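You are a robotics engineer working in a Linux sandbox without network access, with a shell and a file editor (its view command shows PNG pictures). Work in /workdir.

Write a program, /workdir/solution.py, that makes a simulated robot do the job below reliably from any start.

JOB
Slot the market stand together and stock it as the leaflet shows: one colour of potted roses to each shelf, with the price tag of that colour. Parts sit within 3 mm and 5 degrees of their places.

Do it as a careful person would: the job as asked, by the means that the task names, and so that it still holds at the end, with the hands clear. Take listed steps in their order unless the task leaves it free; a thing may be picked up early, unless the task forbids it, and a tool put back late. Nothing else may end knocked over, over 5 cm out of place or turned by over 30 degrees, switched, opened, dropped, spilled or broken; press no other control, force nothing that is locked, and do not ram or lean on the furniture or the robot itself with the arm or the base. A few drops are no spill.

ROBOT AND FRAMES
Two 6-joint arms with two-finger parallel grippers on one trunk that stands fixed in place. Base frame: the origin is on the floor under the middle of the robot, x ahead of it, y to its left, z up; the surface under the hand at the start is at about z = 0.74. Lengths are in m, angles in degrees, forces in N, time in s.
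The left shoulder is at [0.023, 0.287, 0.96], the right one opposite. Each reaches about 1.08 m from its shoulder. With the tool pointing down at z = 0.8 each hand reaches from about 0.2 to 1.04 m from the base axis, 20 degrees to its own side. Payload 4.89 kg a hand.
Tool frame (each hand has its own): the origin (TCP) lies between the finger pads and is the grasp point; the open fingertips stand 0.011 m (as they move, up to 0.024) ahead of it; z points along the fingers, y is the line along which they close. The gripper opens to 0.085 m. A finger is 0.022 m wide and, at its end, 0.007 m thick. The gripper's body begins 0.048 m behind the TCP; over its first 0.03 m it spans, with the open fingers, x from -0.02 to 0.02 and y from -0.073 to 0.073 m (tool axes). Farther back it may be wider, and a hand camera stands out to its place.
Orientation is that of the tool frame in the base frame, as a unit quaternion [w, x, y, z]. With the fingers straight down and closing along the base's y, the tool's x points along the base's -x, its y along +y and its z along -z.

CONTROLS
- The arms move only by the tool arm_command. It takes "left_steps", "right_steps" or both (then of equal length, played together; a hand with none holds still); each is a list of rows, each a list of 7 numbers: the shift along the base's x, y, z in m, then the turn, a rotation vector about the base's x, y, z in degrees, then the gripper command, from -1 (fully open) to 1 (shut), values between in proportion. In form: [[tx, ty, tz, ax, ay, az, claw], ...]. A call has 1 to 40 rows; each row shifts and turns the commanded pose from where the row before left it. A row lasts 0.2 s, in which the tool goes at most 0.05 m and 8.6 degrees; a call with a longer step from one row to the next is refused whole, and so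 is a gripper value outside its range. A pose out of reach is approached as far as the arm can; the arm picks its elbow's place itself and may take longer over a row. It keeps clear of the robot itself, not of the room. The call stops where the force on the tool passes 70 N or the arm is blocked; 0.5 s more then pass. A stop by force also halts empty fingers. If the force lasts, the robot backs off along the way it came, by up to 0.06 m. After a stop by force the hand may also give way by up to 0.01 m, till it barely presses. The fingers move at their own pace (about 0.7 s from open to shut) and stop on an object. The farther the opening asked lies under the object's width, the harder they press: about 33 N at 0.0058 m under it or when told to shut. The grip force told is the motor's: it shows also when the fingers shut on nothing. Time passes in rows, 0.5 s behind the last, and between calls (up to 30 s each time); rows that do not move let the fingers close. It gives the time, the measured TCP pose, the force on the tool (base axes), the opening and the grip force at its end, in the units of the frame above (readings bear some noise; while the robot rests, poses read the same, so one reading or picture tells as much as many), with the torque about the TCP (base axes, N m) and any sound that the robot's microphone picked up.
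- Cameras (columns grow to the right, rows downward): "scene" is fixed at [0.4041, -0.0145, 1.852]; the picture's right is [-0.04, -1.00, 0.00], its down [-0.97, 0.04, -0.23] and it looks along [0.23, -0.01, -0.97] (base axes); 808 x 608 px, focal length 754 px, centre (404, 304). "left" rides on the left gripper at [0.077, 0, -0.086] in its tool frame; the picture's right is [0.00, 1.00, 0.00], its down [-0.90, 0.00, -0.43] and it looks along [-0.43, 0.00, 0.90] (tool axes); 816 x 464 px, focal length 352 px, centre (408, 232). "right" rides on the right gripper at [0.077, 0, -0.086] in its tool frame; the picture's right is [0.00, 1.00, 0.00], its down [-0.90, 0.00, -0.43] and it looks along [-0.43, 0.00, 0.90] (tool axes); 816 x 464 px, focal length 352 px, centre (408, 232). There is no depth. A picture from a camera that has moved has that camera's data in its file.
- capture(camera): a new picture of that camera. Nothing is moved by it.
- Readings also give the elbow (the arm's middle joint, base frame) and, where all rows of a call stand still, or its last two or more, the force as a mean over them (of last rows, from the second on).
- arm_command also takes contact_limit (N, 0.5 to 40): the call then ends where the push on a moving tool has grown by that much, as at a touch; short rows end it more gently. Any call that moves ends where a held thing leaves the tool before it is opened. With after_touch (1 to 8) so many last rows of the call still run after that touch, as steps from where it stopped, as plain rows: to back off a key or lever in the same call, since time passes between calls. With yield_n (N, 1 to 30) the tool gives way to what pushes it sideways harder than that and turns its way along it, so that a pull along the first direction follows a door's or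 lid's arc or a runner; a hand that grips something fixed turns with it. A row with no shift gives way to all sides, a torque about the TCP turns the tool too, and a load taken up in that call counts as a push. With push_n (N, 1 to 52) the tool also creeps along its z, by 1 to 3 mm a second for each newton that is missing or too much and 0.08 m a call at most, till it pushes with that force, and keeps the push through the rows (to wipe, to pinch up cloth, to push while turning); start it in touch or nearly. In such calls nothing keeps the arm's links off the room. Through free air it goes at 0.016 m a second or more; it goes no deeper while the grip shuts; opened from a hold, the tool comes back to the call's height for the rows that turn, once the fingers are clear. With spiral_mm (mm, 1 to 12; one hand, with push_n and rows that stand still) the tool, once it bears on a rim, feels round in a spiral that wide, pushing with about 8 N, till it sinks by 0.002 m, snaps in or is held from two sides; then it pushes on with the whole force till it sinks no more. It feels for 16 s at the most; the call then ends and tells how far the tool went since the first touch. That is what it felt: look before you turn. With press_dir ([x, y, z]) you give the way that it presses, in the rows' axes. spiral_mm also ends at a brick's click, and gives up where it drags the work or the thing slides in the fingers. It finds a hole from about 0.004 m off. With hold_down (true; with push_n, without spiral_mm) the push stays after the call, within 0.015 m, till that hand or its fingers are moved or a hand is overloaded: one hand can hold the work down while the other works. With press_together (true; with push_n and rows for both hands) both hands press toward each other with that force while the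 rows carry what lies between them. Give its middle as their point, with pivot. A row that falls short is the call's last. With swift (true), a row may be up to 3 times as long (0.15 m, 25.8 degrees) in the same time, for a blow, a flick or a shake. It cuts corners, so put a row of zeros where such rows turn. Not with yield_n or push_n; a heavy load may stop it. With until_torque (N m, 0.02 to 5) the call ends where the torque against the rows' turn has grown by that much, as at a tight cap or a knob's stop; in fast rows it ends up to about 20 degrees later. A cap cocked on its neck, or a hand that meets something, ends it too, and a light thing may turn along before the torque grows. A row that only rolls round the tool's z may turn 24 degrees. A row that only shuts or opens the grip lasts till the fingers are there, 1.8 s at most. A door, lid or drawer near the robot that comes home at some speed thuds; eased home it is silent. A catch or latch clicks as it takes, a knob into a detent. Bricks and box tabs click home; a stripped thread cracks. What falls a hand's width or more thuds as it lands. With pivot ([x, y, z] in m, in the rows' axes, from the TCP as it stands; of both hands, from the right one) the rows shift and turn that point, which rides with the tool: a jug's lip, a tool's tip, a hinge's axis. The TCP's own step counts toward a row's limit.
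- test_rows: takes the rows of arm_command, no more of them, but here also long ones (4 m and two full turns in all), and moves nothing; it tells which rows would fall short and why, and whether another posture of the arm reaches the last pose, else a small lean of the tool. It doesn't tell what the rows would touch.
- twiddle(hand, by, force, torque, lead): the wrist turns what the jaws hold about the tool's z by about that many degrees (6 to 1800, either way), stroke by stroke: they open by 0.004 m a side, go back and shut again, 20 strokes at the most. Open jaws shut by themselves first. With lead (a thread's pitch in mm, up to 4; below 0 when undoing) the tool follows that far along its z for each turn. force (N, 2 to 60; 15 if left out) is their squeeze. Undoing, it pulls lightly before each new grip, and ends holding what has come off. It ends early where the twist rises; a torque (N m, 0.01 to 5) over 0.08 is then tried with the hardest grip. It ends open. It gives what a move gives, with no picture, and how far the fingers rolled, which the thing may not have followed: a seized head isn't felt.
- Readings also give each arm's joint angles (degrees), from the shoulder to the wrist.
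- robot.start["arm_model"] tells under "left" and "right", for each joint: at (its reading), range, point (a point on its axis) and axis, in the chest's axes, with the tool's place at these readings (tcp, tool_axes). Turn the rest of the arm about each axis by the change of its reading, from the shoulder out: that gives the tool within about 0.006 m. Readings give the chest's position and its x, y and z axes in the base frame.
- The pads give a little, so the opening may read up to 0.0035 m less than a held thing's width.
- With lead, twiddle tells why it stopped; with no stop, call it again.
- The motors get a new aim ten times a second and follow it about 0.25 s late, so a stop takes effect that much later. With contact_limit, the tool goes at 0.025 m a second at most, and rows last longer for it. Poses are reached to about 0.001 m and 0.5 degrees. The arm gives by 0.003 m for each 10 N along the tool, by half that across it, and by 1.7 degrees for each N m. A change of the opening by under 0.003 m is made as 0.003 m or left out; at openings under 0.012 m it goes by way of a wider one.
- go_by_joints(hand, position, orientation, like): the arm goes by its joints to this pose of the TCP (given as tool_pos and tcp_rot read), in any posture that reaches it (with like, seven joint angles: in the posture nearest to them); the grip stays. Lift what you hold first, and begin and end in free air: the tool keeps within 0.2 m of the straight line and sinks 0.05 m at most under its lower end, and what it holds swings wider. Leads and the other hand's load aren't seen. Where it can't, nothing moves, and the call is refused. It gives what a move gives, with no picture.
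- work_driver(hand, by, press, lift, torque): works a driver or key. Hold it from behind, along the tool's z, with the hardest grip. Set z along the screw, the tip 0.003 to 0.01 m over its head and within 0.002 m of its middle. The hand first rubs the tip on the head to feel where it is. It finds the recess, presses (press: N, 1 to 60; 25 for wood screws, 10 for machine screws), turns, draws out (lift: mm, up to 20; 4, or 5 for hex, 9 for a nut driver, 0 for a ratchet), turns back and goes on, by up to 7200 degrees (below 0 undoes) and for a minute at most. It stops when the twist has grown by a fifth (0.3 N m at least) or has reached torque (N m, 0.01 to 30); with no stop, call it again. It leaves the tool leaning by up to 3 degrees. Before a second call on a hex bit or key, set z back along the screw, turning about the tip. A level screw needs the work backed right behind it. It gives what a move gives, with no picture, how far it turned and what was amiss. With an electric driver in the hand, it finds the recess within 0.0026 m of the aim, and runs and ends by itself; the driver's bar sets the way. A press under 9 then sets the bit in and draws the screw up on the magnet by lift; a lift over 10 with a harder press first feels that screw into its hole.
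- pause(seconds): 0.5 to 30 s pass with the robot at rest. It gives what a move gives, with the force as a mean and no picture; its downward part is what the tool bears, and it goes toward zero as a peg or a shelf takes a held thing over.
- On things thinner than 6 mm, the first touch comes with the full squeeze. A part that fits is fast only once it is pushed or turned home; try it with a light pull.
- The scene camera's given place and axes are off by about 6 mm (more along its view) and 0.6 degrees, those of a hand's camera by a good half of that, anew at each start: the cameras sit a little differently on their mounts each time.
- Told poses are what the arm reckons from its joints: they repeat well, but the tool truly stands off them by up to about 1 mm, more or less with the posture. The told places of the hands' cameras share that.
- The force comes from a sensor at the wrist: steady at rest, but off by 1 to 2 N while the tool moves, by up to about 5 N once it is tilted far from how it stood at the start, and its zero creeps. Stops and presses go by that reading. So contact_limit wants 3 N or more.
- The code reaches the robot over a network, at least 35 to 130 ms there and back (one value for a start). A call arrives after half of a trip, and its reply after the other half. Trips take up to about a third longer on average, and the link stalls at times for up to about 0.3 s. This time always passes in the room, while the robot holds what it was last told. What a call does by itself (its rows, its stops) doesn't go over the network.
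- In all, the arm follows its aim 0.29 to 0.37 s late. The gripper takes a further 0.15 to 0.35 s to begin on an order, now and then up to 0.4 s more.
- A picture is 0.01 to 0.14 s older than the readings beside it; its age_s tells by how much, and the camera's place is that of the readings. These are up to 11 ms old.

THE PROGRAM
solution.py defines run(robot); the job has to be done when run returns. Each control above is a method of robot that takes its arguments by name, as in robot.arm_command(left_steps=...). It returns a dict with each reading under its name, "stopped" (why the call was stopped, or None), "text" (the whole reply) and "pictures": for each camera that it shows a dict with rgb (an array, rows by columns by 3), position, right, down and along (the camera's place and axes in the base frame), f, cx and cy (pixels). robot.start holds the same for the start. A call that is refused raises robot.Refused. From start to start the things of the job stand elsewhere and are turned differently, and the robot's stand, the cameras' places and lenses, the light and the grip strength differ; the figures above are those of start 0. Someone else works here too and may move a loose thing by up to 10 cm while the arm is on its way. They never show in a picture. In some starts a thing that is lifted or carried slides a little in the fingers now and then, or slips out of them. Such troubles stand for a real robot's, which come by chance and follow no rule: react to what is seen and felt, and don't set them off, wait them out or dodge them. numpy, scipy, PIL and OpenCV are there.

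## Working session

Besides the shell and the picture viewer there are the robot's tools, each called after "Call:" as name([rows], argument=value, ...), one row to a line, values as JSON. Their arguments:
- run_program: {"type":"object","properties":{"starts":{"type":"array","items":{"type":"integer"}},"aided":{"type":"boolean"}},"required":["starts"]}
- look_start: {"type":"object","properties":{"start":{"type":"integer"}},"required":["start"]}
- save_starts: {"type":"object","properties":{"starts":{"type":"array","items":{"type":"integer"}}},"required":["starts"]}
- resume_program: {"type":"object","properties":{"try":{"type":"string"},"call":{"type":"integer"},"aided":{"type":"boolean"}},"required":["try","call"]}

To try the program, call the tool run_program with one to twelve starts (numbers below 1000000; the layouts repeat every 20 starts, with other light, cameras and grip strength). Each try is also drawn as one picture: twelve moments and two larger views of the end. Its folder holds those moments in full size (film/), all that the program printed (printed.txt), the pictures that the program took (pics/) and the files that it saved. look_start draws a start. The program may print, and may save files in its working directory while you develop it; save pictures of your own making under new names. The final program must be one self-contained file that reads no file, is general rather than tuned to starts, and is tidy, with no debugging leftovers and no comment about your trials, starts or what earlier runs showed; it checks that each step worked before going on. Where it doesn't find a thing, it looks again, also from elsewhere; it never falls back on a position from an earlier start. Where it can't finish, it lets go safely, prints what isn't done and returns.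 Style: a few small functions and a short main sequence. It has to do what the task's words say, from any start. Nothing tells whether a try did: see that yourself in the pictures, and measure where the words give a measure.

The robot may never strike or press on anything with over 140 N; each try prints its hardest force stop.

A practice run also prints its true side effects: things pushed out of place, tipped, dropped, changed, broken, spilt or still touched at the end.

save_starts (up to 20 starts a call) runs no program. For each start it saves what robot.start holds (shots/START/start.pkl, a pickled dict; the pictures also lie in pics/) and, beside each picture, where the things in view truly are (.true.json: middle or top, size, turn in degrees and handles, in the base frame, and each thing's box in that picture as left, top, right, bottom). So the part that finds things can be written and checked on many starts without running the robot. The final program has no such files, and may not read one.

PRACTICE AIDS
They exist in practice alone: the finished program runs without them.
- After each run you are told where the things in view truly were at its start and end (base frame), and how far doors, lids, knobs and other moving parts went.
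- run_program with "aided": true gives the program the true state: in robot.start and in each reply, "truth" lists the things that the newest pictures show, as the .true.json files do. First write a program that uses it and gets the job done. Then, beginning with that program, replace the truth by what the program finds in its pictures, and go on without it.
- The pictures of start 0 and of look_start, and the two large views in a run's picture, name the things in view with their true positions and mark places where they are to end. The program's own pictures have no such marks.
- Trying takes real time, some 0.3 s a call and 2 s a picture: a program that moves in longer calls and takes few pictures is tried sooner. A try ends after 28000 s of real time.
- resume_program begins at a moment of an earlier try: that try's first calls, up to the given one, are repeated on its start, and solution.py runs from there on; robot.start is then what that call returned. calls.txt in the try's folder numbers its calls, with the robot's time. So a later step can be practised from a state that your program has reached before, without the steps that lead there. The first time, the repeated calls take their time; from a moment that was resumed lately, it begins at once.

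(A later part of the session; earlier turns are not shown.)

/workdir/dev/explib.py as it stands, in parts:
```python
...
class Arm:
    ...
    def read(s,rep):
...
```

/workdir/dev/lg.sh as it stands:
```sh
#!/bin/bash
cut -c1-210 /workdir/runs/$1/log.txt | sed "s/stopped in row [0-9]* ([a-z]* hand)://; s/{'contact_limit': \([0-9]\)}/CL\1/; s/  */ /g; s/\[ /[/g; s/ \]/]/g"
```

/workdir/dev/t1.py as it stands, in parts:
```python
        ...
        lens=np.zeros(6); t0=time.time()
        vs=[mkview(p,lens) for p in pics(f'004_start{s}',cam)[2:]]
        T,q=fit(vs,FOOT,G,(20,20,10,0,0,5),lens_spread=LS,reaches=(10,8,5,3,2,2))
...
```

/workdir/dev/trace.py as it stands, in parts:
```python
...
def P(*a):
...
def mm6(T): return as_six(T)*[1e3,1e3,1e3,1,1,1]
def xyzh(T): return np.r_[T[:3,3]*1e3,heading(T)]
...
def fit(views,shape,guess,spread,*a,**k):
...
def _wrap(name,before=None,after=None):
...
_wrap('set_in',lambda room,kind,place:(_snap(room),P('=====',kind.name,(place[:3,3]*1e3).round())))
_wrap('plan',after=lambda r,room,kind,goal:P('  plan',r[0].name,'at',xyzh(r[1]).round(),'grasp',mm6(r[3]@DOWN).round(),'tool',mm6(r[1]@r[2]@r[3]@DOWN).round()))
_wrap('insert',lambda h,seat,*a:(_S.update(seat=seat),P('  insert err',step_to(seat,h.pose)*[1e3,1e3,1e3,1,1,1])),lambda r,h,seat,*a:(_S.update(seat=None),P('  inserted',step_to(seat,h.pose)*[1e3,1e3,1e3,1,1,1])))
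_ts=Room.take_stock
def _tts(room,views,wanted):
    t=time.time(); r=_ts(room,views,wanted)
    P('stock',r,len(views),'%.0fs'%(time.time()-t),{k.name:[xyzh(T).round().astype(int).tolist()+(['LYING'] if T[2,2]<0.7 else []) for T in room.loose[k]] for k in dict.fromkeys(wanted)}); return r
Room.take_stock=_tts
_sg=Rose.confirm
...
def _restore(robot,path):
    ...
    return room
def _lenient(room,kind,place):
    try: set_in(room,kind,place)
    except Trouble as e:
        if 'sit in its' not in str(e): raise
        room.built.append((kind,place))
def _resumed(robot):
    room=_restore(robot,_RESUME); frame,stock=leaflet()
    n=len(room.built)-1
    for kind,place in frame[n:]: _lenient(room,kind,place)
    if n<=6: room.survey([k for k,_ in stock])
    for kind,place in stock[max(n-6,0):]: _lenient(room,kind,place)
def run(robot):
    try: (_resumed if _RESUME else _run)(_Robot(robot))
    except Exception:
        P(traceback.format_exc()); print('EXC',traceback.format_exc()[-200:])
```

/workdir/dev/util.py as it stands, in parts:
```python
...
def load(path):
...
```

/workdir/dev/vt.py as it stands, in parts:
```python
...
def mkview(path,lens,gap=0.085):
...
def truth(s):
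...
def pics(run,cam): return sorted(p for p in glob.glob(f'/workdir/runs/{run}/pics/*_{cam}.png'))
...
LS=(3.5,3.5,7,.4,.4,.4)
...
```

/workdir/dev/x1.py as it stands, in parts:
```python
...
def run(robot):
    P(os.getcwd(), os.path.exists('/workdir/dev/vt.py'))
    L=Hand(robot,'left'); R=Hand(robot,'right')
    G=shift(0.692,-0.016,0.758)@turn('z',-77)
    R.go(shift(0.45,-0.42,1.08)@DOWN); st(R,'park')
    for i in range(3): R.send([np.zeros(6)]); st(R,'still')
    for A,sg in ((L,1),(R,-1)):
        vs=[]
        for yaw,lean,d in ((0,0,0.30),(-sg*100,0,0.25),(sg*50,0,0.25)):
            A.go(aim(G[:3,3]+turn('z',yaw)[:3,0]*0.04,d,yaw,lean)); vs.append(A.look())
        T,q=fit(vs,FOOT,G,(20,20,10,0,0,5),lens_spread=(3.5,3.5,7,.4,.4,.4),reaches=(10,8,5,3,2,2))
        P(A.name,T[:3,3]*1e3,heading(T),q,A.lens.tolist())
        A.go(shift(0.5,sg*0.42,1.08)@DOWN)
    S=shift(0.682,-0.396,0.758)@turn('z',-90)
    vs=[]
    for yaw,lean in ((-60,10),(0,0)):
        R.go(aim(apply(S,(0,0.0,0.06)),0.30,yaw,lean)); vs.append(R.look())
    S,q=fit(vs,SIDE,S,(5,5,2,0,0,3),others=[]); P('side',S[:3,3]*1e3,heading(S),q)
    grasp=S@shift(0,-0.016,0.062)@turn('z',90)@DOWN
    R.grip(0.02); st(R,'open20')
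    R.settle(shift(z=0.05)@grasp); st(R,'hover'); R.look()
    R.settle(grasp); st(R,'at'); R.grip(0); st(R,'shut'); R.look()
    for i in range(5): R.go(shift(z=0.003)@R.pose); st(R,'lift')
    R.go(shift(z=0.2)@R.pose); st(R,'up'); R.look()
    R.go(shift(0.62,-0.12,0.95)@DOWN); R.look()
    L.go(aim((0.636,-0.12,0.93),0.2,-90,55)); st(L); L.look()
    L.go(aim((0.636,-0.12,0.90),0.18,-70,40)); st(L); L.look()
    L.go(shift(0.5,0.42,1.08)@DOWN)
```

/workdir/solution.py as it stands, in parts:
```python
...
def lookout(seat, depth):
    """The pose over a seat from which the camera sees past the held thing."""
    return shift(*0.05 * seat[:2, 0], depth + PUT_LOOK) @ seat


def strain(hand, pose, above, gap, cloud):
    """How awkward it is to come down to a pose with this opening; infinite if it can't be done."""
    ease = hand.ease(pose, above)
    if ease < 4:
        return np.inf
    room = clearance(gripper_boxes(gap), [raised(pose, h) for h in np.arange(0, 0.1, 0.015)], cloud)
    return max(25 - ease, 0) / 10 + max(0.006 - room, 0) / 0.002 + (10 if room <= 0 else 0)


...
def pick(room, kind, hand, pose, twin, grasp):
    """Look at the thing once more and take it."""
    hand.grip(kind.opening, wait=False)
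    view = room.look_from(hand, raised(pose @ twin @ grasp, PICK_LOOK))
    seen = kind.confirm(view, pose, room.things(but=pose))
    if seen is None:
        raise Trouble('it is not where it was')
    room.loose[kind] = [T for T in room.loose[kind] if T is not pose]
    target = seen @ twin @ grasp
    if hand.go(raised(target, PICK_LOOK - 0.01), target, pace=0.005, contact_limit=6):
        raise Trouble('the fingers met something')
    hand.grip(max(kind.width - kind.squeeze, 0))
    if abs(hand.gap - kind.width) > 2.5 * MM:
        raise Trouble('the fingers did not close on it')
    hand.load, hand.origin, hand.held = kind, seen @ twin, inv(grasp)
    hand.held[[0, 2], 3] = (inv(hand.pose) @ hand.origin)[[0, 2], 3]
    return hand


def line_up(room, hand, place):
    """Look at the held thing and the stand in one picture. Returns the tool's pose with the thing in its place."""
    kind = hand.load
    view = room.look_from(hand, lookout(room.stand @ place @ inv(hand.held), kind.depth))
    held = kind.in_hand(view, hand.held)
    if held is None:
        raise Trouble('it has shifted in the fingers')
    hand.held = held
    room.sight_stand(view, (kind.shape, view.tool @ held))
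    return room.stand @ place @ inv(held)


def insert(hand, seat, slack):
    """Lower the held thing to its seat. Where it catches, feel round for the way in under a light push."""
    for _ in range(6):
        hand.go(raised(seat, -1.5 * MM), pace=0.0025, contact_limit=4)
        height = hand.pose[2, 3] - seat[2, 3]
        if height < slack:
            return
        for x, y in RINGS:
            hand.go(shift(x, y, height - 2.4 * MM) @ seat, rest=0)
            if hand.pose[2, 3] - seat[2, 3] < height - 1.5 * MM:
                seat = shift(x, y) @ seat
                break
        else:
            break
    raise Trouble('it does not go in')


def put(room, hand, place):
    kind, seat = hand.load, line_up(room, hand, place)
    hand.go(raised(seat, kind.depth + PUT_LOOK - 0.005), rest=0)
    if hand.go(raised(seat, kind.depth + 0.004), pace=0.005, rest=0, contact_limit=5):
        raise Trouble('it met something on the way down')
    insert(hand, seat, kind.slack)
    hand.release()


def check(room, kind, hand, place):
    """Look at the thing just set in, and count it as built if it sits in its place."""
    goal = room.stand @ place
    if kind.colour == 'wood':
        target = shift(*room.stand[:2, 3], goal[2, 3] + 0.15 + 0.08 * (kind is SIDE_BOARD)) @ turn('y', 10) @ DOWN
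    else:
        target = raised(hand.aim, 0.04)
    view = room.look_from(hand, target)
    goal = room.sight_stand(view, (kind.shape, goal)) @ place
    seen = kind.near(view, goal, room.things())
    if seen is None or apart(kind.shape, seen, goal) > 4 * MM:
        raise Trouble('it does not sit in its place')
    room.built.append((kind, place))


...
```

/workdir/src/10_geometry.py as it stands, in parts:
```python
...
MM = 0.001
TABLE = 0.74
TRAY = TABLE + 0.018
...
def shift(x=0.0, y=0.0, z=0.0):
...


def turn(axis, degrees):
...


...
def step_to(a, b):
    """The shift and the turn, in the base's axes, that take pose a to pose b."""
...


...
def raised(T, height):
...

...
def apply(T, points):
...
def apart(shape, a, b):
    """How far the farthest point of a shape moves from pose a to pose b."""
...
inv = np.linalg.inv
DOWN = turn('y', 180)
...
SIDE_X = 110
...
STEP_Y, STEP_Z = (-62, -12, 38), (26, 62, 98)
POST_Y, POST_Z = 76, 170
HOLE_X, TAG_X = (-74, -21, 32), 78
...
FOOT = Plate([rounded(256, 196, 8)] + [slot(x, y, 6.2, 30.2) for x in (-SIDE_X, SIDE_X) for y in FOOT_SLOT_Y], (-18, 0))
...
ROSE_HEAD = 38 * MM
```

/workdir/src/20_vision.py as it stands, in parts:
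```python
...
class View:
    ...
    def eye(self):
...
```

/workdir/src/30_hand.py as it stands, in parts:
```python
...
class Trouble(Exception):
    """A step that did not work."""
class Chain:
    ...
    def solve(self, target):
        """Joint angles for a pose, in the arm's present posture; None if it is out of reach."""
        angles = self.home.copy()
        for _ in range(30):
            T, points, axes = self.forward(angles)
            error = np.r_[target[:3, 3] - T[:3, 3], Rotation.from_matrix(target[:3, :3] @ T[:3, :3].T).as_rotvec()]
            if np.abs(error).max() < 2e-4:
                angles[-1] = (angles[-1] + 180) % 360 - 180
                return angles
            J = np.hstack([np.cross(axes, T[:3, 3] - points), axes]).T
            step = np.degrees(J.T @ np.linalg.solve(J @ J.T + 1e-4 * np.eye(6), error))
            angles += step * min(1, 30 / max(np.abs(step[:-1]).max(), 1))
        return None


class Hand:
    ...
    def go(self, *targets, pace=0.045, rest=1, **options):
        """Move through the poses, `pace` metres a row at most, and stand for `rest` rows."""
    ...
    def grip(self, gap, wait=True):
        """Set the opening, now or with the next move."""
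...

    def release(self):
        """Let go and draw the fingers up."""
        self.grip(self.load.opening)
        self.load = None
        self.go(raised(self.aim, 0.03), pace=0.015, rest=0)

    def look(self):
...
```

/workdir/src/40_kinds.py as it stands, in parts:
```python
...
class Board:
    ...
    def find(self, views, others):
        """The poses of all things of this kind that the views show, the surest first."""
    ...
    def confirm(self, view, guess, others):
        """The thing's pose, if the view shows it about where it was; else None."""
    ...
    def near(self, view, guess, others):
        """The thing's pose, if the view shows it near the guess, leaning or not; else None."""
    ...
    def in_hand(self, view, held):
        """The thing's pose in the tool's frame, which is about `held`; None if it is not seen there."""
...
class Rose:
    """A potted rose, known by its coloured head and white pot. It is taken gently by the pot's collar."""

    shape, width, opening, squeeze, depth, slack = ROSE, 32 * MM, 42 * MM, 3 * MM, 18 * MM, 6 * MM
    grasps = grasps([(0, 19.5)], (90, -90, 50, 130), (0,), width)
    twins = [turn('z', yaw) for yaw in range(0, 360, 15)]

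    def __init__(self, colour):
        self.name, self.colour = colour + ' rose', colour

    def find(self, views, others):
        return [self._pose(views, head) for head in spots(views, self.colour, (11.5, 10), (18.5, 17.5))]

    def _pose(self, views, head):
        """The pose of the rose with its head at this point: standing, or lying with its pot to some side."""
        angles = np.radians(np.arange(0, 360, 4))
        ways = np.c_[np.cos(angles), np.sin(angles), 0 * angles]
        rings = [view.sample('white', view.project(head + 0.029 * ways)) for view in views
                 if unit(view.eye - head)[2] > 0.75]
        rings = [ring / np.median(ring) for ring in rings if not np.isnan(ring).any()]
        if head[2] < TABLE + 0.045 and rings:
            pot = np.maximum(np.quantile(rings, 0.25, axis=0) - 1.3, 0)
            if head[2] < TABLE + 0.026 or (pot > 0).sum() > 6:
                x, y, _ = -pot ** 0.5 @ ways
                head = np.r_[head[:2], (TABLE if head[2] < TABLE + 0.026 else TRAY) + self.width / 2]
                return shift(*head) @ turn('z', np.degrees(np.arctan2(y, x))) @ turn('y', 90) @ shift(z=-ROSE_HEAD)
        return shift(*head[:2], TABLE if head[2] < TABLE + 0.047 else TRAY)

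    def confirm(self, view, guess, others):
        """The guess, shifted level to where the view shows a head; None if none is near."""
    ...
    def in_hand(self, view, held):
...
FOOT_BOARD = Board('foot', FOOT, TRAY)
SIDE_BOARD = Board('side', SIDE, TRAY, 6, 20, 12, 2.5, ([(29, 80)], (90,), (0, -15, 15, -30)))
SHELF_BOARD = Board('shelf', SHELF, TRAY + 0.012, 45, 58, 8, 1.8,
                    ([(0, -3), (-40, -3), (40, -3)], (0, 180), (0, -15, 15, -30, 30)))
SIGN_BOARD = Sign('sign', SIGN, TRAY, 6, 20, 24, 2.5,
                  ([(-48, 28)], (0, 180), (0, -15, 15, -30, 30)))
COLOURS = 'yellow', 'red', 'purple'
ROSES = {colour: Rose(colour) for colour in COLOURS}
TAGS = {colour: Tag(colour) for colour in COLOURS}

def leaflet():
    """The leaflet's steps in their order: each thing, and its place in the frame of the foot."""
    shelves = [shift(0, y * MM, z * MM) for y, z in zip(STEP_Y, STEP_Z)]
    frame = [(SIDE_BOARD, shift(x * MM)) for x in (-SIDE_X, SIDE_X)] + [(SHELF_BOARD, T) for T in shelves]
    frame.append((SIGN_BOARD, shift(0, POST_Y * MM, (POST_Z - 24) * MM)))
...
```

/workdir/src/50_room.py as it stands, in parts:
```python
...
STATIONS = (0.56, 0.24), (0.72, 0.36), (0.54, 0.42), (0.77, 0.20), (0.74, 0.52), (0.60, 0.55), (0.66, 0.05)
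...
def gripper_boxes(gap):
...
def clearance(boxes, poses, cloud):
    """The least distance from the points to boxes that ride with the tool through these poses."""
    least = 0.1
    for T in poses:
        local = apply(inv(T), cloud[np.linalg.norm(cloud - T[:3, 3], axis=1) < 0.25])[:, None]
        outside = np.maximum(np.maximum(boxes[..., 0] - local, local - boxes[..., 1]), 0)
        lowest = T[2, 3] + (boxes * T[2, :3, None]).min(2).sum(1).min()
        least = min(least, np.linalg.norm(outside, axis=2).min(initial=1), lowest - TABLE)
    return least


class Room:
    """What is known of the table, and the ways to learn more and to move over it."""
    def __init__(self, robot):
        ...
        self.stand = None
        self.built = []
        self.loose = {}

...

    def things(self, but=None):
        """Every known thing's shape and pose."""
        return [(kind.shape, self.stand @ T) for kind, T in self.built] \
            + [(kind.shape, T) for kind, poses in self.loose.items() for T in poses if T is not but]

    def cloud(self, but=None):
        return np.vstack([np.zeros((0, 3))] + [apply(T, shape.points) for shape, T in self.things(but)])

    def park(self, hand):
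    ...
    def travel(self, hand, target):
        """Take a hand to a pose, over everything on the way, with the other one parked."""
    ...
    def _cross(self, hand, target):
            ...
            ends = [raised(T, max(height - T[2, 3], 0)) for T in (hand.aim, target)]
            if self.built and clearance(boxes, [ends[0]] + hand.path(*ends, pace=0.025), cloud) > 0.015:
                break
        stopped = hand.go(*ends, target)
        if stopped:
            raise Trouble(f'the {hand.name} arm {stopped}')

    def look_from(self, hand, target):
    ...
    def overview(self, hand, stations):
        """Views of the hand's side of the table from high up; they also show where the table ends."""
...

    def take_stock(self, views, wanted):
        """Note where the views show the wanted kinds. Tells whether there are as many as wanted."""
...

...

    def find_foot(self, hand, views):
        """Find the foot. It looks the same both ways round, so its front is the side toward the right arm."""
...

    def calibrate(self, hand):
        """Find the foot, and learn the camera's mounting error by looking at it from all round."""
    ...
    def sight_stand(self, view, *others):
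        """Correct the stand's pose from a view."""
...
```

View /workdir/runs/013_start0/film/11_206s.png

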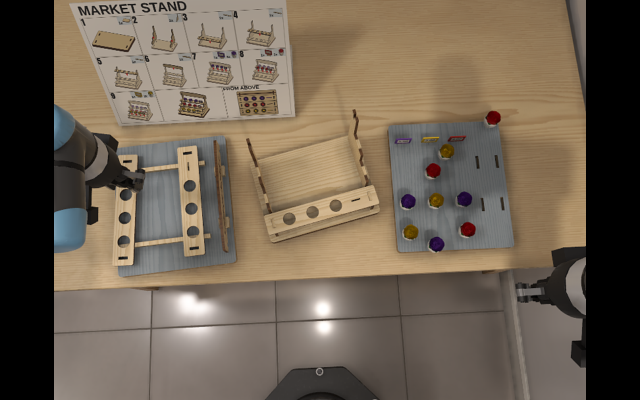

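```bash
cd /workdir
python3 - <<'E'
p='src/30_hand.py'; s=open(p).read()
s=s.replace('''    def release(self):
        """Let go and draw the fingers up."""
        self.grip(self.load.opening)
        self.load = None
        self.go(raised(self.aim, 0.03), pace=0.015, rest=0)
''','''    def holds(self, kind):
        return -kind.squeeze / 2 < self.gap - kind.width < 2.5 * MM

    def release(self):
        """Let go and draw the fingers back."""
        self.grip(self.load.opening)
        self.load = None
        self.go(self.aim @ shift(z=-0.035), pace=0.012, rest=0)
''')
open(p,'w').write(s)

p='src/40_kinds.py'; s=open(p).read()
s=s.replace('''    twins = [turn('z', yaw) for yaw in range(0, 360, 15)]
''','''    twins = [turn('z', yaw) for yaw in range(0, 360, 15)]
''')
s=s.replace('''    grasps = grasps([(0, 19.5)], (90, -90, 50, 130), (0,), width)
''','''    slanted = grasps([(3, 16)], (0,), (-40,), width) + grasps([(-3, 16)], (180,), (50,), width)
    across = grasps([(8, 25)], (0,), (-90,), width) + grasps([(-8, 25)], (180,), (90,), width)
    grasps = grasps([(0, 19.5)], (90, -90, 50, 130), (0,), width)
''')
s=s.replace('''        return shift(*head[:2], TABLE if head[2] < TABLE + 0.047 else TRAY)
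''','''        base = head[2] - ROSE_HEAD
        return shift(*head[:2], TABLE if base < TABLE + 0.009 else TRAY if base < TRAY + 0.007 else base)
''')
open(p,'w').write(s)

p='src/50_room.py'; s=open(p).read()
a=s.index('    def take_stock('); b=s.index('    def find_foot(')
s=s[:a]+'''    def lacks(self, kind):
        """Whether fewer things of this kind are known than the leaflet has."""
        known = len(self.loose.get(kind, ())) + sum(other is kind for other, _ in self.built)
        return known < sum(other is kind for other, _ in FRAME + STOCK)

    def take_stock(self, views, kinds):
        """Note where the views show loose things of these kinds."""
        for kind in kinds:
            self.loose[kind] = []
            seated = [(self.stand @ T)[:3, 3] for other, T in self.built if other is kind]
            for T in kind.find(views, self.things()):
                if self.lacks(kind) and all(np.linalg.norm(T[:3, 3] - point) > 0.015 for point in seated):
                    self.loose[kind].append(T)

    def survey(self, kinds, views=()):
        """Look over the table from more and more places until the things of these kinds are all found."""
        views = list(views)
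        hands = self.hands if kinds[0] in (SHELF_BOARD, SIGN_BOARD) else self.hands[::-1]
        for hand, stations in [(None, ())] + list(itertools.product(hands, (STATIONS[:4], STATIONS[4:]))):
            views += self.overview(hand, stations)
            if views:
                self.take_stock(views, dict.fromkeys([*ROSES.values(), *kinds]))
                if not any(self.lacks(kind) for kind in kinds):
                    return

'''+s[b:]
s=s.replace('''        lowest = T[2, 3] + (boxes * T[2, :3, None]).min(2).sum(1).min()
        least = min(least, np.linalg.norm(outside, axis=2).min(initial=1), lowest - TABLE)''','''        lowest = T[2, 3] + (boxes * T[2, :3, None]).min(2).sum(1)
        ground = np.where(boxes[:, 2, 1] > 0, TABLE, TRAY)
        least = min(least, np.linalg.norm(outside, axis=2).min(initial=1), *(lowest - ground))''')
s=s.replace('''        if stopped:
            raise Trouble(f'the {hand.name} arm {stopped}')''','''        if hand.load and not hand.holds(hand.load):
            hand.load = None
            raise Trouble('it slipped out of the fingers')
        if stopped:
            raise Trouble(f'the {hand.name} arm {stopped}')''')
s=s.replace("        self.built = []\n","        self.built = [(FOOT_BOARD, np.eye(4))]\n")
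s=s.replace('''        """Every known thing's shape and pose."""
        return [(kind.shape, self.stand @ T) for kind, T in self.built] \\''','''        """Every known thing's shape and pose."""
        return [(kind.shape, self.stand @ T) for kind, T in self.built if self.stand is not None] \\''')
s=s.replace("            if self.built and clearance(","            if len(cloud) and clearance(")
open(p,'w').write(s)

p='src/40_kinds.py'; s=open(p).read()
a=s.index('def leaflet():')
s=s[:a].rstrip()+'''

# The leaflet's steps in their order: each thing, and its place in the frame of the foot.
SHELVES = [shift(0, y * MM, z * MM) for y, z in zip(STEP_Y, STEP_Z)]
FRAME = [(SIDE_BOARD, shift(x * MM)) for x in (-SIDE_X, SIDE_X)] + [(SHELF_BOARD, T) for T in SHELVES] \\
    + [(SIGN_BOARD, shift(0, POST_Y * MM, (POST_Z - 24) * MM))]
STOCK = [step for colour, shelf in zip(COLOURS[::-1], SHELVES[::-1])
         for step in [(ROSES[colour], shelf @ shift(x * MM, 0, -12 * MM)) for x in HOLE_X]
         + [(TAGS[colour], shelf @ shift(TAG_X * MM, 0, 6 * MM))]]
'''
open(p,'w').write(s)
E
cat > src/60_steps.py <<'E'


# ---------------------------------------------------------------- picking and placing

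PICK_LOOK, PUT_LOOK = 0.06, 0.08
RINGS = [(radius * MM * np.cos(angle), radius * MM * np.sin(angle))
         for radius, count in ((0, 1), (1.2, 7), (2.3, 9), (3.5, 11)) for angle in np.linspace(0, 2 * np.pi, count)]


def lookout(seat, depth):
    """The pose over a seat from which the camera sees past the held thing."""
    return shift(*0.05 * seat[:2, 0], depth + PUT_LOOK) @ seat


def strain(hand, pose, above, gap, cloud):
    """How awkward it is to come down to a pose with this opening; infinite if it can't be done."""
    ease = hand.ease(pose, above)
    if ease < 4:
        return np.inf
    room = clearance(gripper_boxes(gap), [raised(pose, h) for h in np.arange(0, 0.1, 0.015)], cloud)
    return max(25 - ease, 0) / 10 + max(0.006 - room, 0) / 0.002 + (10 if room <= 0 else 0)


def plan(room, kind, poses, twins, goals, grasps):
    """Choose how to bring one of the things at these poses to one of the goals; None if there is no way.

    Returns the cost, the goal and what `pick` needs: the hand, the thing, how to count its turn, and the grasp.
    """
    options, cloud = [], room.cloud(but=poses)
    for hand, (cost, grasp), goal in itertools.product(room.hands, grasps, goals):
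        cost += strain(hand, goal @ grasp, lookout(goal @ grasp, kind.depth), kind.opening, cloud)
        for pose, twin in itertools.product(poses, twins):
            across = max(0, -hand.side * (pose[1, 3] - room.stand[1, 3])) / 0.1
            turning = np.linalg.norm(step_to(pose @ twin, goal)[3:]) / 180
            options.append((cost + across + turning, goal, hand, pose, twin, grasp))
    best = np.inf, None, None
    for cost, goal, hand, pose, twin, grasp in sorted(options, key=lambda option: option[0]):
        if cost >= best[0]:
            break
        target = pose @ twin @ grasp
        cost += strain(hand, target, target @ shift(z=-PICK_LOOK), kind.opening, room.cloud(but=[pose]))
        if cost < best[0]:
            best = cost, goal, (hand, pose, twin, grasp)
    return best


def pick(room, kind, hand, pose, twin, grasp):
    """Look at the thing once more and take it."""
    hand.grip(kind.opening, wait=False)
    view = room.look_from(hand, pose @ twin @ grasp @ shift(z=-PICK_LOOK))
    room.loose[kind] = [T for T in room.loose[kind] if T is not pose]
    seen = kind.confirm(view, pose, room.things())
    if seen is None:
        raise Trouble('it is not where it was')
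    target = seen @ twin @ grasp
    if hand.go(target @ shift(z=0.01 - PICK_LOOK), target, pace=0.005, contact_limit=6):
        raise Trouble('the fingers met something')
    hand.grip(max(kind.width - kind.squeeze, 0))
    hand.load, hand.origin, hand.held = kind, seen @ twin, inv(grasp)
    hand.held[[0, 2], 3] = (inv(hand.pose) @ hand.origin)[[0, 2], 3]
    if not hand.holds(kind):
        hand.release()
        raise Trouble('the fingers did not close on it')
    return hand


def lay_down(room, hand, goal):
    """Set the held thing down at a pose."""
    kind, target = hand.load, goal @ inv(hand.held)
    room.travel(hand, raised(target, 0.025))
    hand.go(raised(target, -2 * MM), pace=0.003, contact_limit=4)
    hand.release()
    room.loose[kind].append(goal)


def stand_up(room, kind, pose):
    """Stand a lying rose up where it is. Where the hand can't slant over it, turn it to lie the right way."""
    collar = apply(pose, (0, 0, 0.022))
    turns = [shift(*collar) @ turn('z', yaw) @ shift(*-collar) for yaw in range(0, 360, 30)]
    upright = [T @ shift(*collar[:2], collar[2] - kind.width / 2) for T in turns]
    cost, goal, choice = plan(room, kind, [pose], [np.eye(4)], upright, kind.slanted)
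    if cost > 9:
        cloud = room.cloud(but=[pose])
        handy = sorted((T @ pose for T in turns), key=lambda T: min(
            strain(hand, T @ grasp, T @ grasp @ shift(z=-PICK_LOOK), kind.opening, cloud)
            for hand in room.hands for _, grasp in kind.slanted))
        cost, goal, choice = plan(room, kind, [pose], [np.eye(4)], handy[:1], kind.across)
    if choice is None:
        raise Trouble('it lies out of reach')
    lay_down(room, pick(room, kind, *choice), goal)


def fetch(room, kind, place):
    """Take a thing for this place. Returns the hand that holds it."""
    for _ in range(3):
        if room.lacks(kind):
            room.survey([kind])
        if not room.loose[kind]:
            raise Trouble('it is not to be seen')
        upright = [T for T in room.loose[kind] if T[2, 2] > 0.9]
        if upright:
            _, _, choice = plan(room, kind, upright, kind.twins, [room.stand @ place], kind.grasps)
            if choice is None:
                raise Trouble('it is out of reach')
            return pick(room, kind, *choice)
        stand_up(room, kind, room.loose[kind][0])
    raise Trouble('it does not stand up')


def line_up(room, hand, place):
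    """Look at the held thing and the stand in one picture. Returns the tool's pose with the thing in its place."""
    kind = hand.load
    view = room.look_from(hand, lookout(room.stand @ place @ inv(hand.held), kind.depth))
    held = kind.in_hand(view, hand.held)
    if held is None:
        raise Trouble('it has shifted in the fingers')
    hand.held = held
    room.sight_stand(view, (kind.shape, view.tool @ held))
    return room.stand @ place @ inv(held)


def insert(hand, seat, slack):
    """Lower the held thing to its seat. Where it catches, feel round for the way in under a light push."""
    for _ in range(6):
        hand.go(raised(seat, -1.5 * MM), pace=0.0025, contact_limit=4)
        height = hand.pose[2, 3] - seat[2, 3]
        if height < slack:
            return
        for x, y in RINGS:
            hand.go(shift(x, y, height - 2.4 * MM) @ seat, rest=0)
            if hand.pose[2, 3] - seat[2, 3] < height - 1.5 * MM:
                seat = shift(x, y) @ seat
                break
        else:
            break
    raise Trouble('it does not go in')


def put(room, hand, place):
    kind, seat = hand.load, line_up(room, hand, place)
    hand.go(raised(seat, kind.depth + PUT_LOOK - 0.005), rest=0)
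    if hand.go(raised(seat, kind.depth + 0.004), pace=0.005, rest=0, contact_limit=5):
        raise Trouble('it met something on the way down')
    insert(hand, seat, kind.slack)
    hand.release()


def check(room, kind, hand, place):
    """Look at the thing just set in, and count it as built if it sits in its place."""
    goal = room.stand @ place
    if kind.colour == 'wood':
        target = shift(*room.stand[:2, 3], goal[2, 3] + 0.15 + 0.08 * (kind is SIDE_BOARD)) @ turn('y', 10) @ DOWN
    else:
        target = raised(hand.aim, 0.04)
    view = room.look_from(hand, target)
    goal = room.sight_stand(view, (kind.shape, goal)) @ place
    seen = kind.near(view, goal, room.things())
    if seen is None or apart(kind.shape, seen, goal) > 4 * MM:
        raise Trouble('it does not sit in its place')
    room.built.append((kind, place))


def set_in(room, kind, place):
    """Do one step of the leaflet, trying again after a mishap. Tells whether it is done."""
    for _ in range(4):
        try:
            holding = [hand for hand in room.hands if hand.load]
            hand = holding[0] if holding else fetch(room, kind, place)
            put(room, hand, place)
            check(room, kind, hand, place)
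            return True
        except Trouble as trouble:
            print(f'{kind.name}: {trouble}')
        for hand in room.hands:
            if hand.load and not hand.holds(hand.load):
                hand.load = None
    for hand in room.hands:
        if hand.load:
            lay_down(room, hand, hand.origin)
    return False


def run(robot):
    room = Room(robot)
    views = room.calibrate(room.left) + room.calibrate(room.right)
    room.survey([SHELF_BOARD, SIGN_BOARD, SIDE_BOARD], views)
    if all(set_in(room, kind, place) for kind, place in FRAME):
        room.survey([*TAGS.values(), *ROSES.values()])
        for kind, place in STOCK:
            set_in(room, kind, place)
    for hand in room.hands:
        room.park(hand)
E
python3 - <<'E'
p='/workdir/src/50_room.py'; s=open(p).read()
s=s.replace("def things(self, but=None):","def things(self, but=()):").replace("def cloud(self, but=None):","def cloud(self, but=()):").replace("for T in poses if T is not but]","for T in poses\n               if not any(T is other for other in but)]")
open(p,'w').write(s)
p='/workdir/src/60_steps.py'; s=open(p).read()
s=s.replace("options, cloud = [], room.cloud(but=poses)","options, cloud = [], room.cloud(but=poses[:len(poses) == 1])")
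open(p,'w').write(s)
p='/workdir/dev/trace.py'; s=open(p).read()
a=s.index("_wrap('plan'"); b=s.index("_wrap('insert'")
s=s[:a]+"""_wrap('plan',after=lambda r,room,kind,*a:P('  plan %.1f'%r[0],*(() if r[2] is None else (r[2][0].name,'at',xyzh(r[2][1]).round(),'grasp',mm6(r[2][3]@DOWN).round(),'tool',mm6(r[2][1]@r[2][2]@r[2][3]@DOWN).round()))))
for _n in ('fetch','put','check','lay_down'): _wrap(_n)
"""+s[b:]
a=s.index("def _tts"); b=s.index("Room.take_stock=_tts")
s=s[:a]+"""def _tts(room,views,kinds):
    t=time.time(); _ts(room,views,kinds)
    P('stock',len(views),'%.0fs'%(time.time()-t),{k.name:[xyzh(T).round().astype(int).tolist()+(['LYING %.0f'%np.degrees(np.arctan2(T[1,2],T[0,2]))] if T[2,2]<0.7 else []) for T in room.loose[k]] for k in kinds},'LACKS',[k.name for k in kinds if room.lacks(k)])
"""+s[b:]
a=s.index("def _lenient"); b=s.index("def run(robot):")
s=s[:a]+"""def _resumed(robot):
    room=_restore(robot,_RESUME)
    n=len(room.built)-1
    if all(set_in(room,kind,place) for kind,place in FRAME[n:]):
        if n<=6: room.survey([*TAGS.values(), *ROSES.values()])
        for kind,place in STOCK[max(n-6,0):]: set_in(room,kind,place)
    for hand in room.hands: room.park(hand)
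"""+s[b:]
open(p,'w').write(s)
E
cat > dev/t9.py <<'E'
exec(open('/workdir/dev/vt.py').read())
for s in (2,4,11,13):
    run=f'004_start{s}'
    start=pickle.load(open(f'/workdir/shots/{s}/start.pkl','rb'))
    foot=[t for t in truth(s) if 'foot' in t['name']][0]
    F=shift(*foot['centre'][:2],TRAY)@turn('z',foot['yaw'])
    lens=np.zeros(6); V=[mkview(p,lens) for p in pics(run,'right')[1:]]
    F,q=fit(V,FOOT,F,(3,3,1,0,0,1),reaches=(14,10,6,3,2),lens_spread=LS)
    print(s,q,lens*[1e3,1e3,1e3,1,1,1],[(t['centre'],t['yaw'],t['tilt']) for t in truth(s) if 'rose' in t['name'] and t['centre'][2]<0.77])
    for k in ROSES.values():
        print('  ',k.name,[(apply(T,(0,0,.024))*1e3).round().tolist()+([round(np.degrees(np.arctan2(T[1,2],T[0,2])))] if T[2,2]<.7 else []) for T in k.find(V,())])
    class R: pass
    R.start=start
    room=Room(R); room.stand=F
    room.right.bound=0.75
    for k in ROSES.values(): room.loose[k]=k.find(V,())
    for k in ROSES.values():
        for pose in room.loose[k]:
            if pose[2,2]<.7:
                collar = apply(pose, (0, 0, 0.022))
                turns = [shift(*collar) @ turn('z', yaw) @ shift(*-collar) for yaw in range(0, 360, 30)]
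                upright = [T @ shift(*collar[:2], collar[2] - k.width / 2) for T in turns]
                t=time.time(); r=plan(room,k,[pose],[np.eye(4)],upright,k.slanted); print('   plan',r[0],'%.1fs'%(time.time()-t), r[2] and (r[2][0].name,mm6(pose@r[2][3]@DOWN),mm6(r[1]@r[2][3]@DOWN)))
E
python3 dev/t9.py
```

```text
2 0.9089563286454478 [-1.72 -0.16 -0.95  0.01 -0.11  0.09] [([0.51, -0.333, 0.756], 89.0, 90), ([0.993, -0.285, 0.764], -19.0, 0)]
   yellow rose []
   red rose [[710.0, -125.0, 782.0], [582.0, -129.0, 782.0]]
   purple rose [[654.0, -119.0, 782.0]]
4 0.9142441860465116 [-0.39  4.84  2.87  0.4  -0.5  -0.25] [([0.459, -0.331, 0.756], -87.0, 90)]
   yellow rose []
   red rose [[667.0, -277.0, 782.0], [544.0, -285.0, 782.0]]
   purple rose [[599.0, -280.0, 782.0]]
11 0.9151391717583164 [-1.    0.26 -0.13  0.21 -0.12 -0.24] [([0.566, -0.336, 0.756], 95.0, 90)]
   yellow rose [[641.0, -319.0, 782.0]]
   red rose [[777.0, -315.0, 782.0], [792.0, -392.0, 782.0]]
   purple rose [[631.0, -397.0, 782.0], [709.0, -317.0, 782.0]]
13 0.9500723589001447 [-3.8   0.89 10.53 -0.06  0.37  0.15] [([0.597, -0.67, 0.756], -172.0, 90)]
   yellow rose []
   red rose []
   purple rose [[607.0, -348.0, 782.0]]
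```

```bash
cd /workdir; wc -l src/*.py; cat src/10_geometry.py
```

```text
  213 src/10_geometry.py
  275 src/20_vision.py
  151 src/30_hand.py
  148 src/40_kinds.py
  148 src/50_room.py
  192 src/60_steps.py
 1127 total
import itertools

import cv2
import numpy as np
from scipy.spatial.transform import Rotation

MM = 0.001
TABLE = 0.74
TRAY = TABLE + 0.018


# ---------------------------------------------------------------- poses

def shift(x=0.0, y=0.0, z=0.0):
    T = np.eye(4)
    T[:3, 3] = x, y, z
    return T


def turn(axis, degrees):
    T = np.eye(4)
    T[:3, :3] = Rotation.from_euler(axis, degrees, degrees=True).as_matrix()
    return T


def nudge(six):
    """The pose for a shift (m) and a rotation vector (degrees)."""
    T = shift(*six[:3])
    T[:3, :3] = Rotation.from_rotvec(six[3:], degrees=True).as_matrix()
    return T


def as_six(T):
    return np.r_[T[:3, 3], Rotation.from_matrix(T[:3, :3]).as_rotvec(degrees=True)]


def step_to(a, b):
    """The shift and the turn, in the base's axes, that take pose a to pose b."""
    return np.r_[b[:3, 3] - a[:3, 3], as_six(b @ inv(a))[3:]]


def stepped(T, step):
    return shift(*T[:3, 3]) @ nudge(step) @ shift(*-T[:3, 3]) @ T


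def raised(T, height):
    return shift(z=height) @ T


def at_height(T, z):
    return raised(T, z - T[2, 3])


def apply(T, points):
    return np.asarray(points, float) @ T[:3, :3].T + T[:3, 3]


def heading(T):
    return np.degrees(np.arctan2(T[1, 0], T[0, 0]))


def apart(shape, a, b):
    """How far the farthest point of a shape moves from pose a to pose b."""
    return np.linalg.norm(apply(a, shape.points) - apply(b, shape.points), axis=1).max()


def unit(v):
    return v / np.maximum(np.linalg.norm(v, axis=-1, keepdims=True), 1e-12)


inv = np.linalg.inv
DOWN = turn('y', 180)


# ---------------------------------------------------------------- shapes of the kit (mm)

def box(u0, u1, v0, v1):
    return [(u0, v0), (u1, v0), (u1, v1), (u0, v1)]


def slot(u, v, du, dv):
    return box(u - du / 2, u + du / 2, v - dv / 2, v + dv / 2)[::-1]


def disc(u, v, radius):
    return [(u + radius * np.cos(a), v + radius * np.sin(a)) for a in np.linspace(0, 2 * np.pi, 28, endpoint=False)]


def rounded(du, dv, radius):
    corners = [(1, 1), (-1, 1), (-1, -1), (1, -1)]
    return [(su * (du / 2 - radius) + radius * np.cos(a), sv * (dv / 2 - radius) + radius * np.sin(a))
            for k, (su, sv) in enumerate(corners) for a in np.linspace(k, k + 1, 5) * np.pi / 2]


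class Plate:
    """A part cut from sheet: an outline and holes in the sheet's (u, v), between two depths w.

    `axes` names the part's axes that u, v and w run along. Cut edges are dark and faces are light;
    `pale` tells which stretches of the outline are light as well.
    """

    def __init__(self, rings, depths, axes='xyz', pale=lambda u, v: False, pitch=2.5):
        self.rings = [np.array(ring, float) * MM for ring in rings]
        self.depths = np.array(depths, float) * MM
        self.basis = np.eye(3)[['xyz'.index(a) for a in axes]]
        self.starts = np.vstack(self.rings)
        self.ends = np.vstack([np.roll(ring, -1, 0) for ring in self.rings])
        rows = [row for ring in self.rings for row in self._edge_samples(ring, pale, pitch * MM)]
        vectors = np.array([row[:6] for row in rows]) @ self.basis
        self.points, self.tangents = vectors[:, 0], vectors[:, 1]
        self.normals, self.inwards = vectors[:, 2:4], vectors[:, 4:6]
        self.light = np.array([row[6] for row in rows])

    def _edge_samples(self, ring, pale, pitch):
        """Points on the edges, each with its tangent and the normal, inward way and tone of its two faces."""
        w = np.array([0.0, 0.0, 1.0])
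        corners = np.c_[ring, np.zeros(len(ring))]
        for a, b, c in zip(corners, np.roll(corners, -1, 0), np.roll(corners, -2, 0)):
            t, t2, length = unit(b - a), unit(c - b), np.linalg.norm(b - a)
            out, tone = np.cross(t, w), pale(*(a + b)[:2] / 2 / MM)
            count = int(np.clip(length / pitch, 1, 8 + length / (4 * pitch)))
            for s, (depth, up) in itertools.product((np.arange(count) + 1) / (count + 1), zip(self.depths, (-1, 1))):
                yield a + s * (b - a) + depth * w, t, up * w, out, -out, -up * w, (True, tone)
            if t @ t2 < 0.5:
                for s in (0.35, 0.5, 0.65):
                    depth = self.depths @ (s, 1 - s)
                    yield b + depth * w, w, out, np.cross(t2, w), -t, t2, (tone, pale(*(b + c)[:2] / 2 / MM))

    def hides(self, eye, points):
        """Which points the part hides from the eye; all in the part's frame."""
        eye, points = self.basis @ eye, points @ self.basis.T
        ray = points - eye
        reach = 1 - 0.6 * MM / np.linalg.norm(ray, axis=1)
        span = (self.depths - eye[2]) / np.where(np.abs(ray[:, 2:]) < 1e-9, 1e-9, ray[:, 2:])
        near, far = np.maximum(span.min(1), 0), np.minimum(span.max(1), reach)
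        covered = np.zeros(len(points), bool)
        through = near < far
        p = (eye[:2] + ray[:, :2] * near[:, None])[through, None]
        d = (ray[:, :2] * (far - near)[:, None])[through, None]
        a, e = self.starts - p, self.ends - self.starts
        det = d[..., 0] * e[:, 1] - d[..., 1] * e[:, 0] + 1e-18
        along_ray = (a[..., 0] * e[:, 1] - a[..., 1] * e[:, 0]) / det
        along_edge = (a[..., 0] * d[..., 1] - a[..., 1] * d[..., 0]) / det
        met = (along_edge >= 0) & (along_edge < 1) & (along_ray > 0)
        covered[through] = (met.sum(1) % 2 == 1) | (met & (along_ray < 1)).any(1)
        return covered


class Group:
    """Several parts, each with its pose, taken as one rigid shape."""

    def __init__(self, parts):
        self.parts = parts
        self.points = np.vstack([apply(T, shape.points) for shape, T in parts])
        self.tangents, self.normals, self.inwards = (
            np.vstack([getattr(shape, name) @ T[:3, :3].T for shape, T in parts])
            for name in ('tangents', 'normals', 'inwards'))
        self.light = np.vstack([shape.light for shape, _ in parts])

    def hides(self, eye, points):
        return hidden(self.parts, eye, points)


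def hidden(things, eye, points):
    """Which points any of the things, each a shape with its pose, hides from the eye."""
    covered = np.zeros(len(points), bool)
    for shape, T in things:
        covered[~covered] = shape.hides(apply(inv(T), eye), apply(inv(T), points[~covered]))
    return covered


SIDE_X = 110
FOOT_SLOT_Y = (-50, 50)
STEP_Y, STEP_Z = (-62, -12, 38), (26, 62, 98)
POST_Y, POST_Z = 76, 170
HOLE_X, TAG_X = (-74, -21, 32), 78


def side_outline():
    ring = [(-87, 0)]
    for y in FOOT_SLOT_Y:
        ring += [(y - 15, 0), (y - 15, -12), (y + 15, -12), (y + 15, 0)]
    ring += [(89, 0), (89, POST_Z), (POST_Y + 3.1, POST_Z), (POST_Y + 3.1, POST_Z - 14), (POST_Y - 3.1, POST_Z - 14),
             (POST_Y - 3.1, POST_Z), (63, POST_Z)]
    for y, z in zip(STEP_Y[::-1], STEP_Z[::-1]):
        ring += [(y + 25, z), (y + 10, z), (y + 10, z + 6.5), (y - 10, z + 6.5), (y - 10, z), (y - 25, z)]
    return ring


def sign_top(x):
    return 36 + 12 * np.sqrt(1 - (x / 126) ** 2)


def sign_outline():
    ring = [(-126, 0)]
    for x in (-SIDE_X, SIDE_X):
        ring += [(x - 3.2, 0), (x - 3.2, 10), (x + 3.2, 10), (x + 3.2, 0)]
    return ring + [(126, 0)] + [(x, sign_top(x)) for x in np.linspace(126, -126, 29)]


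def on_side_tab(u, v):
    return v < -1 or any(abs(u - y) < 11 and v > z + 1 for y, z in zip(STEP_Y, STEP_Z))


FOOT = Plate([rounded(256, 196, 8)] + [slot(x, y, 6.2, 30.2) for x in (-SIDE_X, SIDE_X) for y in FOOT_SLOT_Y], (-18, 0))
SIDE = Plate([side_outline()], (-3, 3), 'yzx', on_side_tab)
SHELF = Plate([rounded(252, 45, 4), slot(-SIDE_X, 0, 6.5, 20.5), slot(SIDE_X, 0, 6.5, 20.5), slot(TAG_X, 0, 20.3, 3.3)]
              + [disc(x, 0, 13.9)[::-1] for x in HOLE_X], (0, 6))
SIGN = Plate([sign_outline()], (-3, 3), 'xzy')
TAG = Plate([[(-18, 0), (-10, 0), (-10, -10), (10, -10), (10, 0), (18, 0), (18, 28), (-18, 28)]], (-1.5, 1.5), 'xzy',
            lambda u, v: True, pitch=1.5)
ROSE = Plate([disc(0, 0, 16)], (18, 47))
ROSE_HEAD = 38 * MM
```

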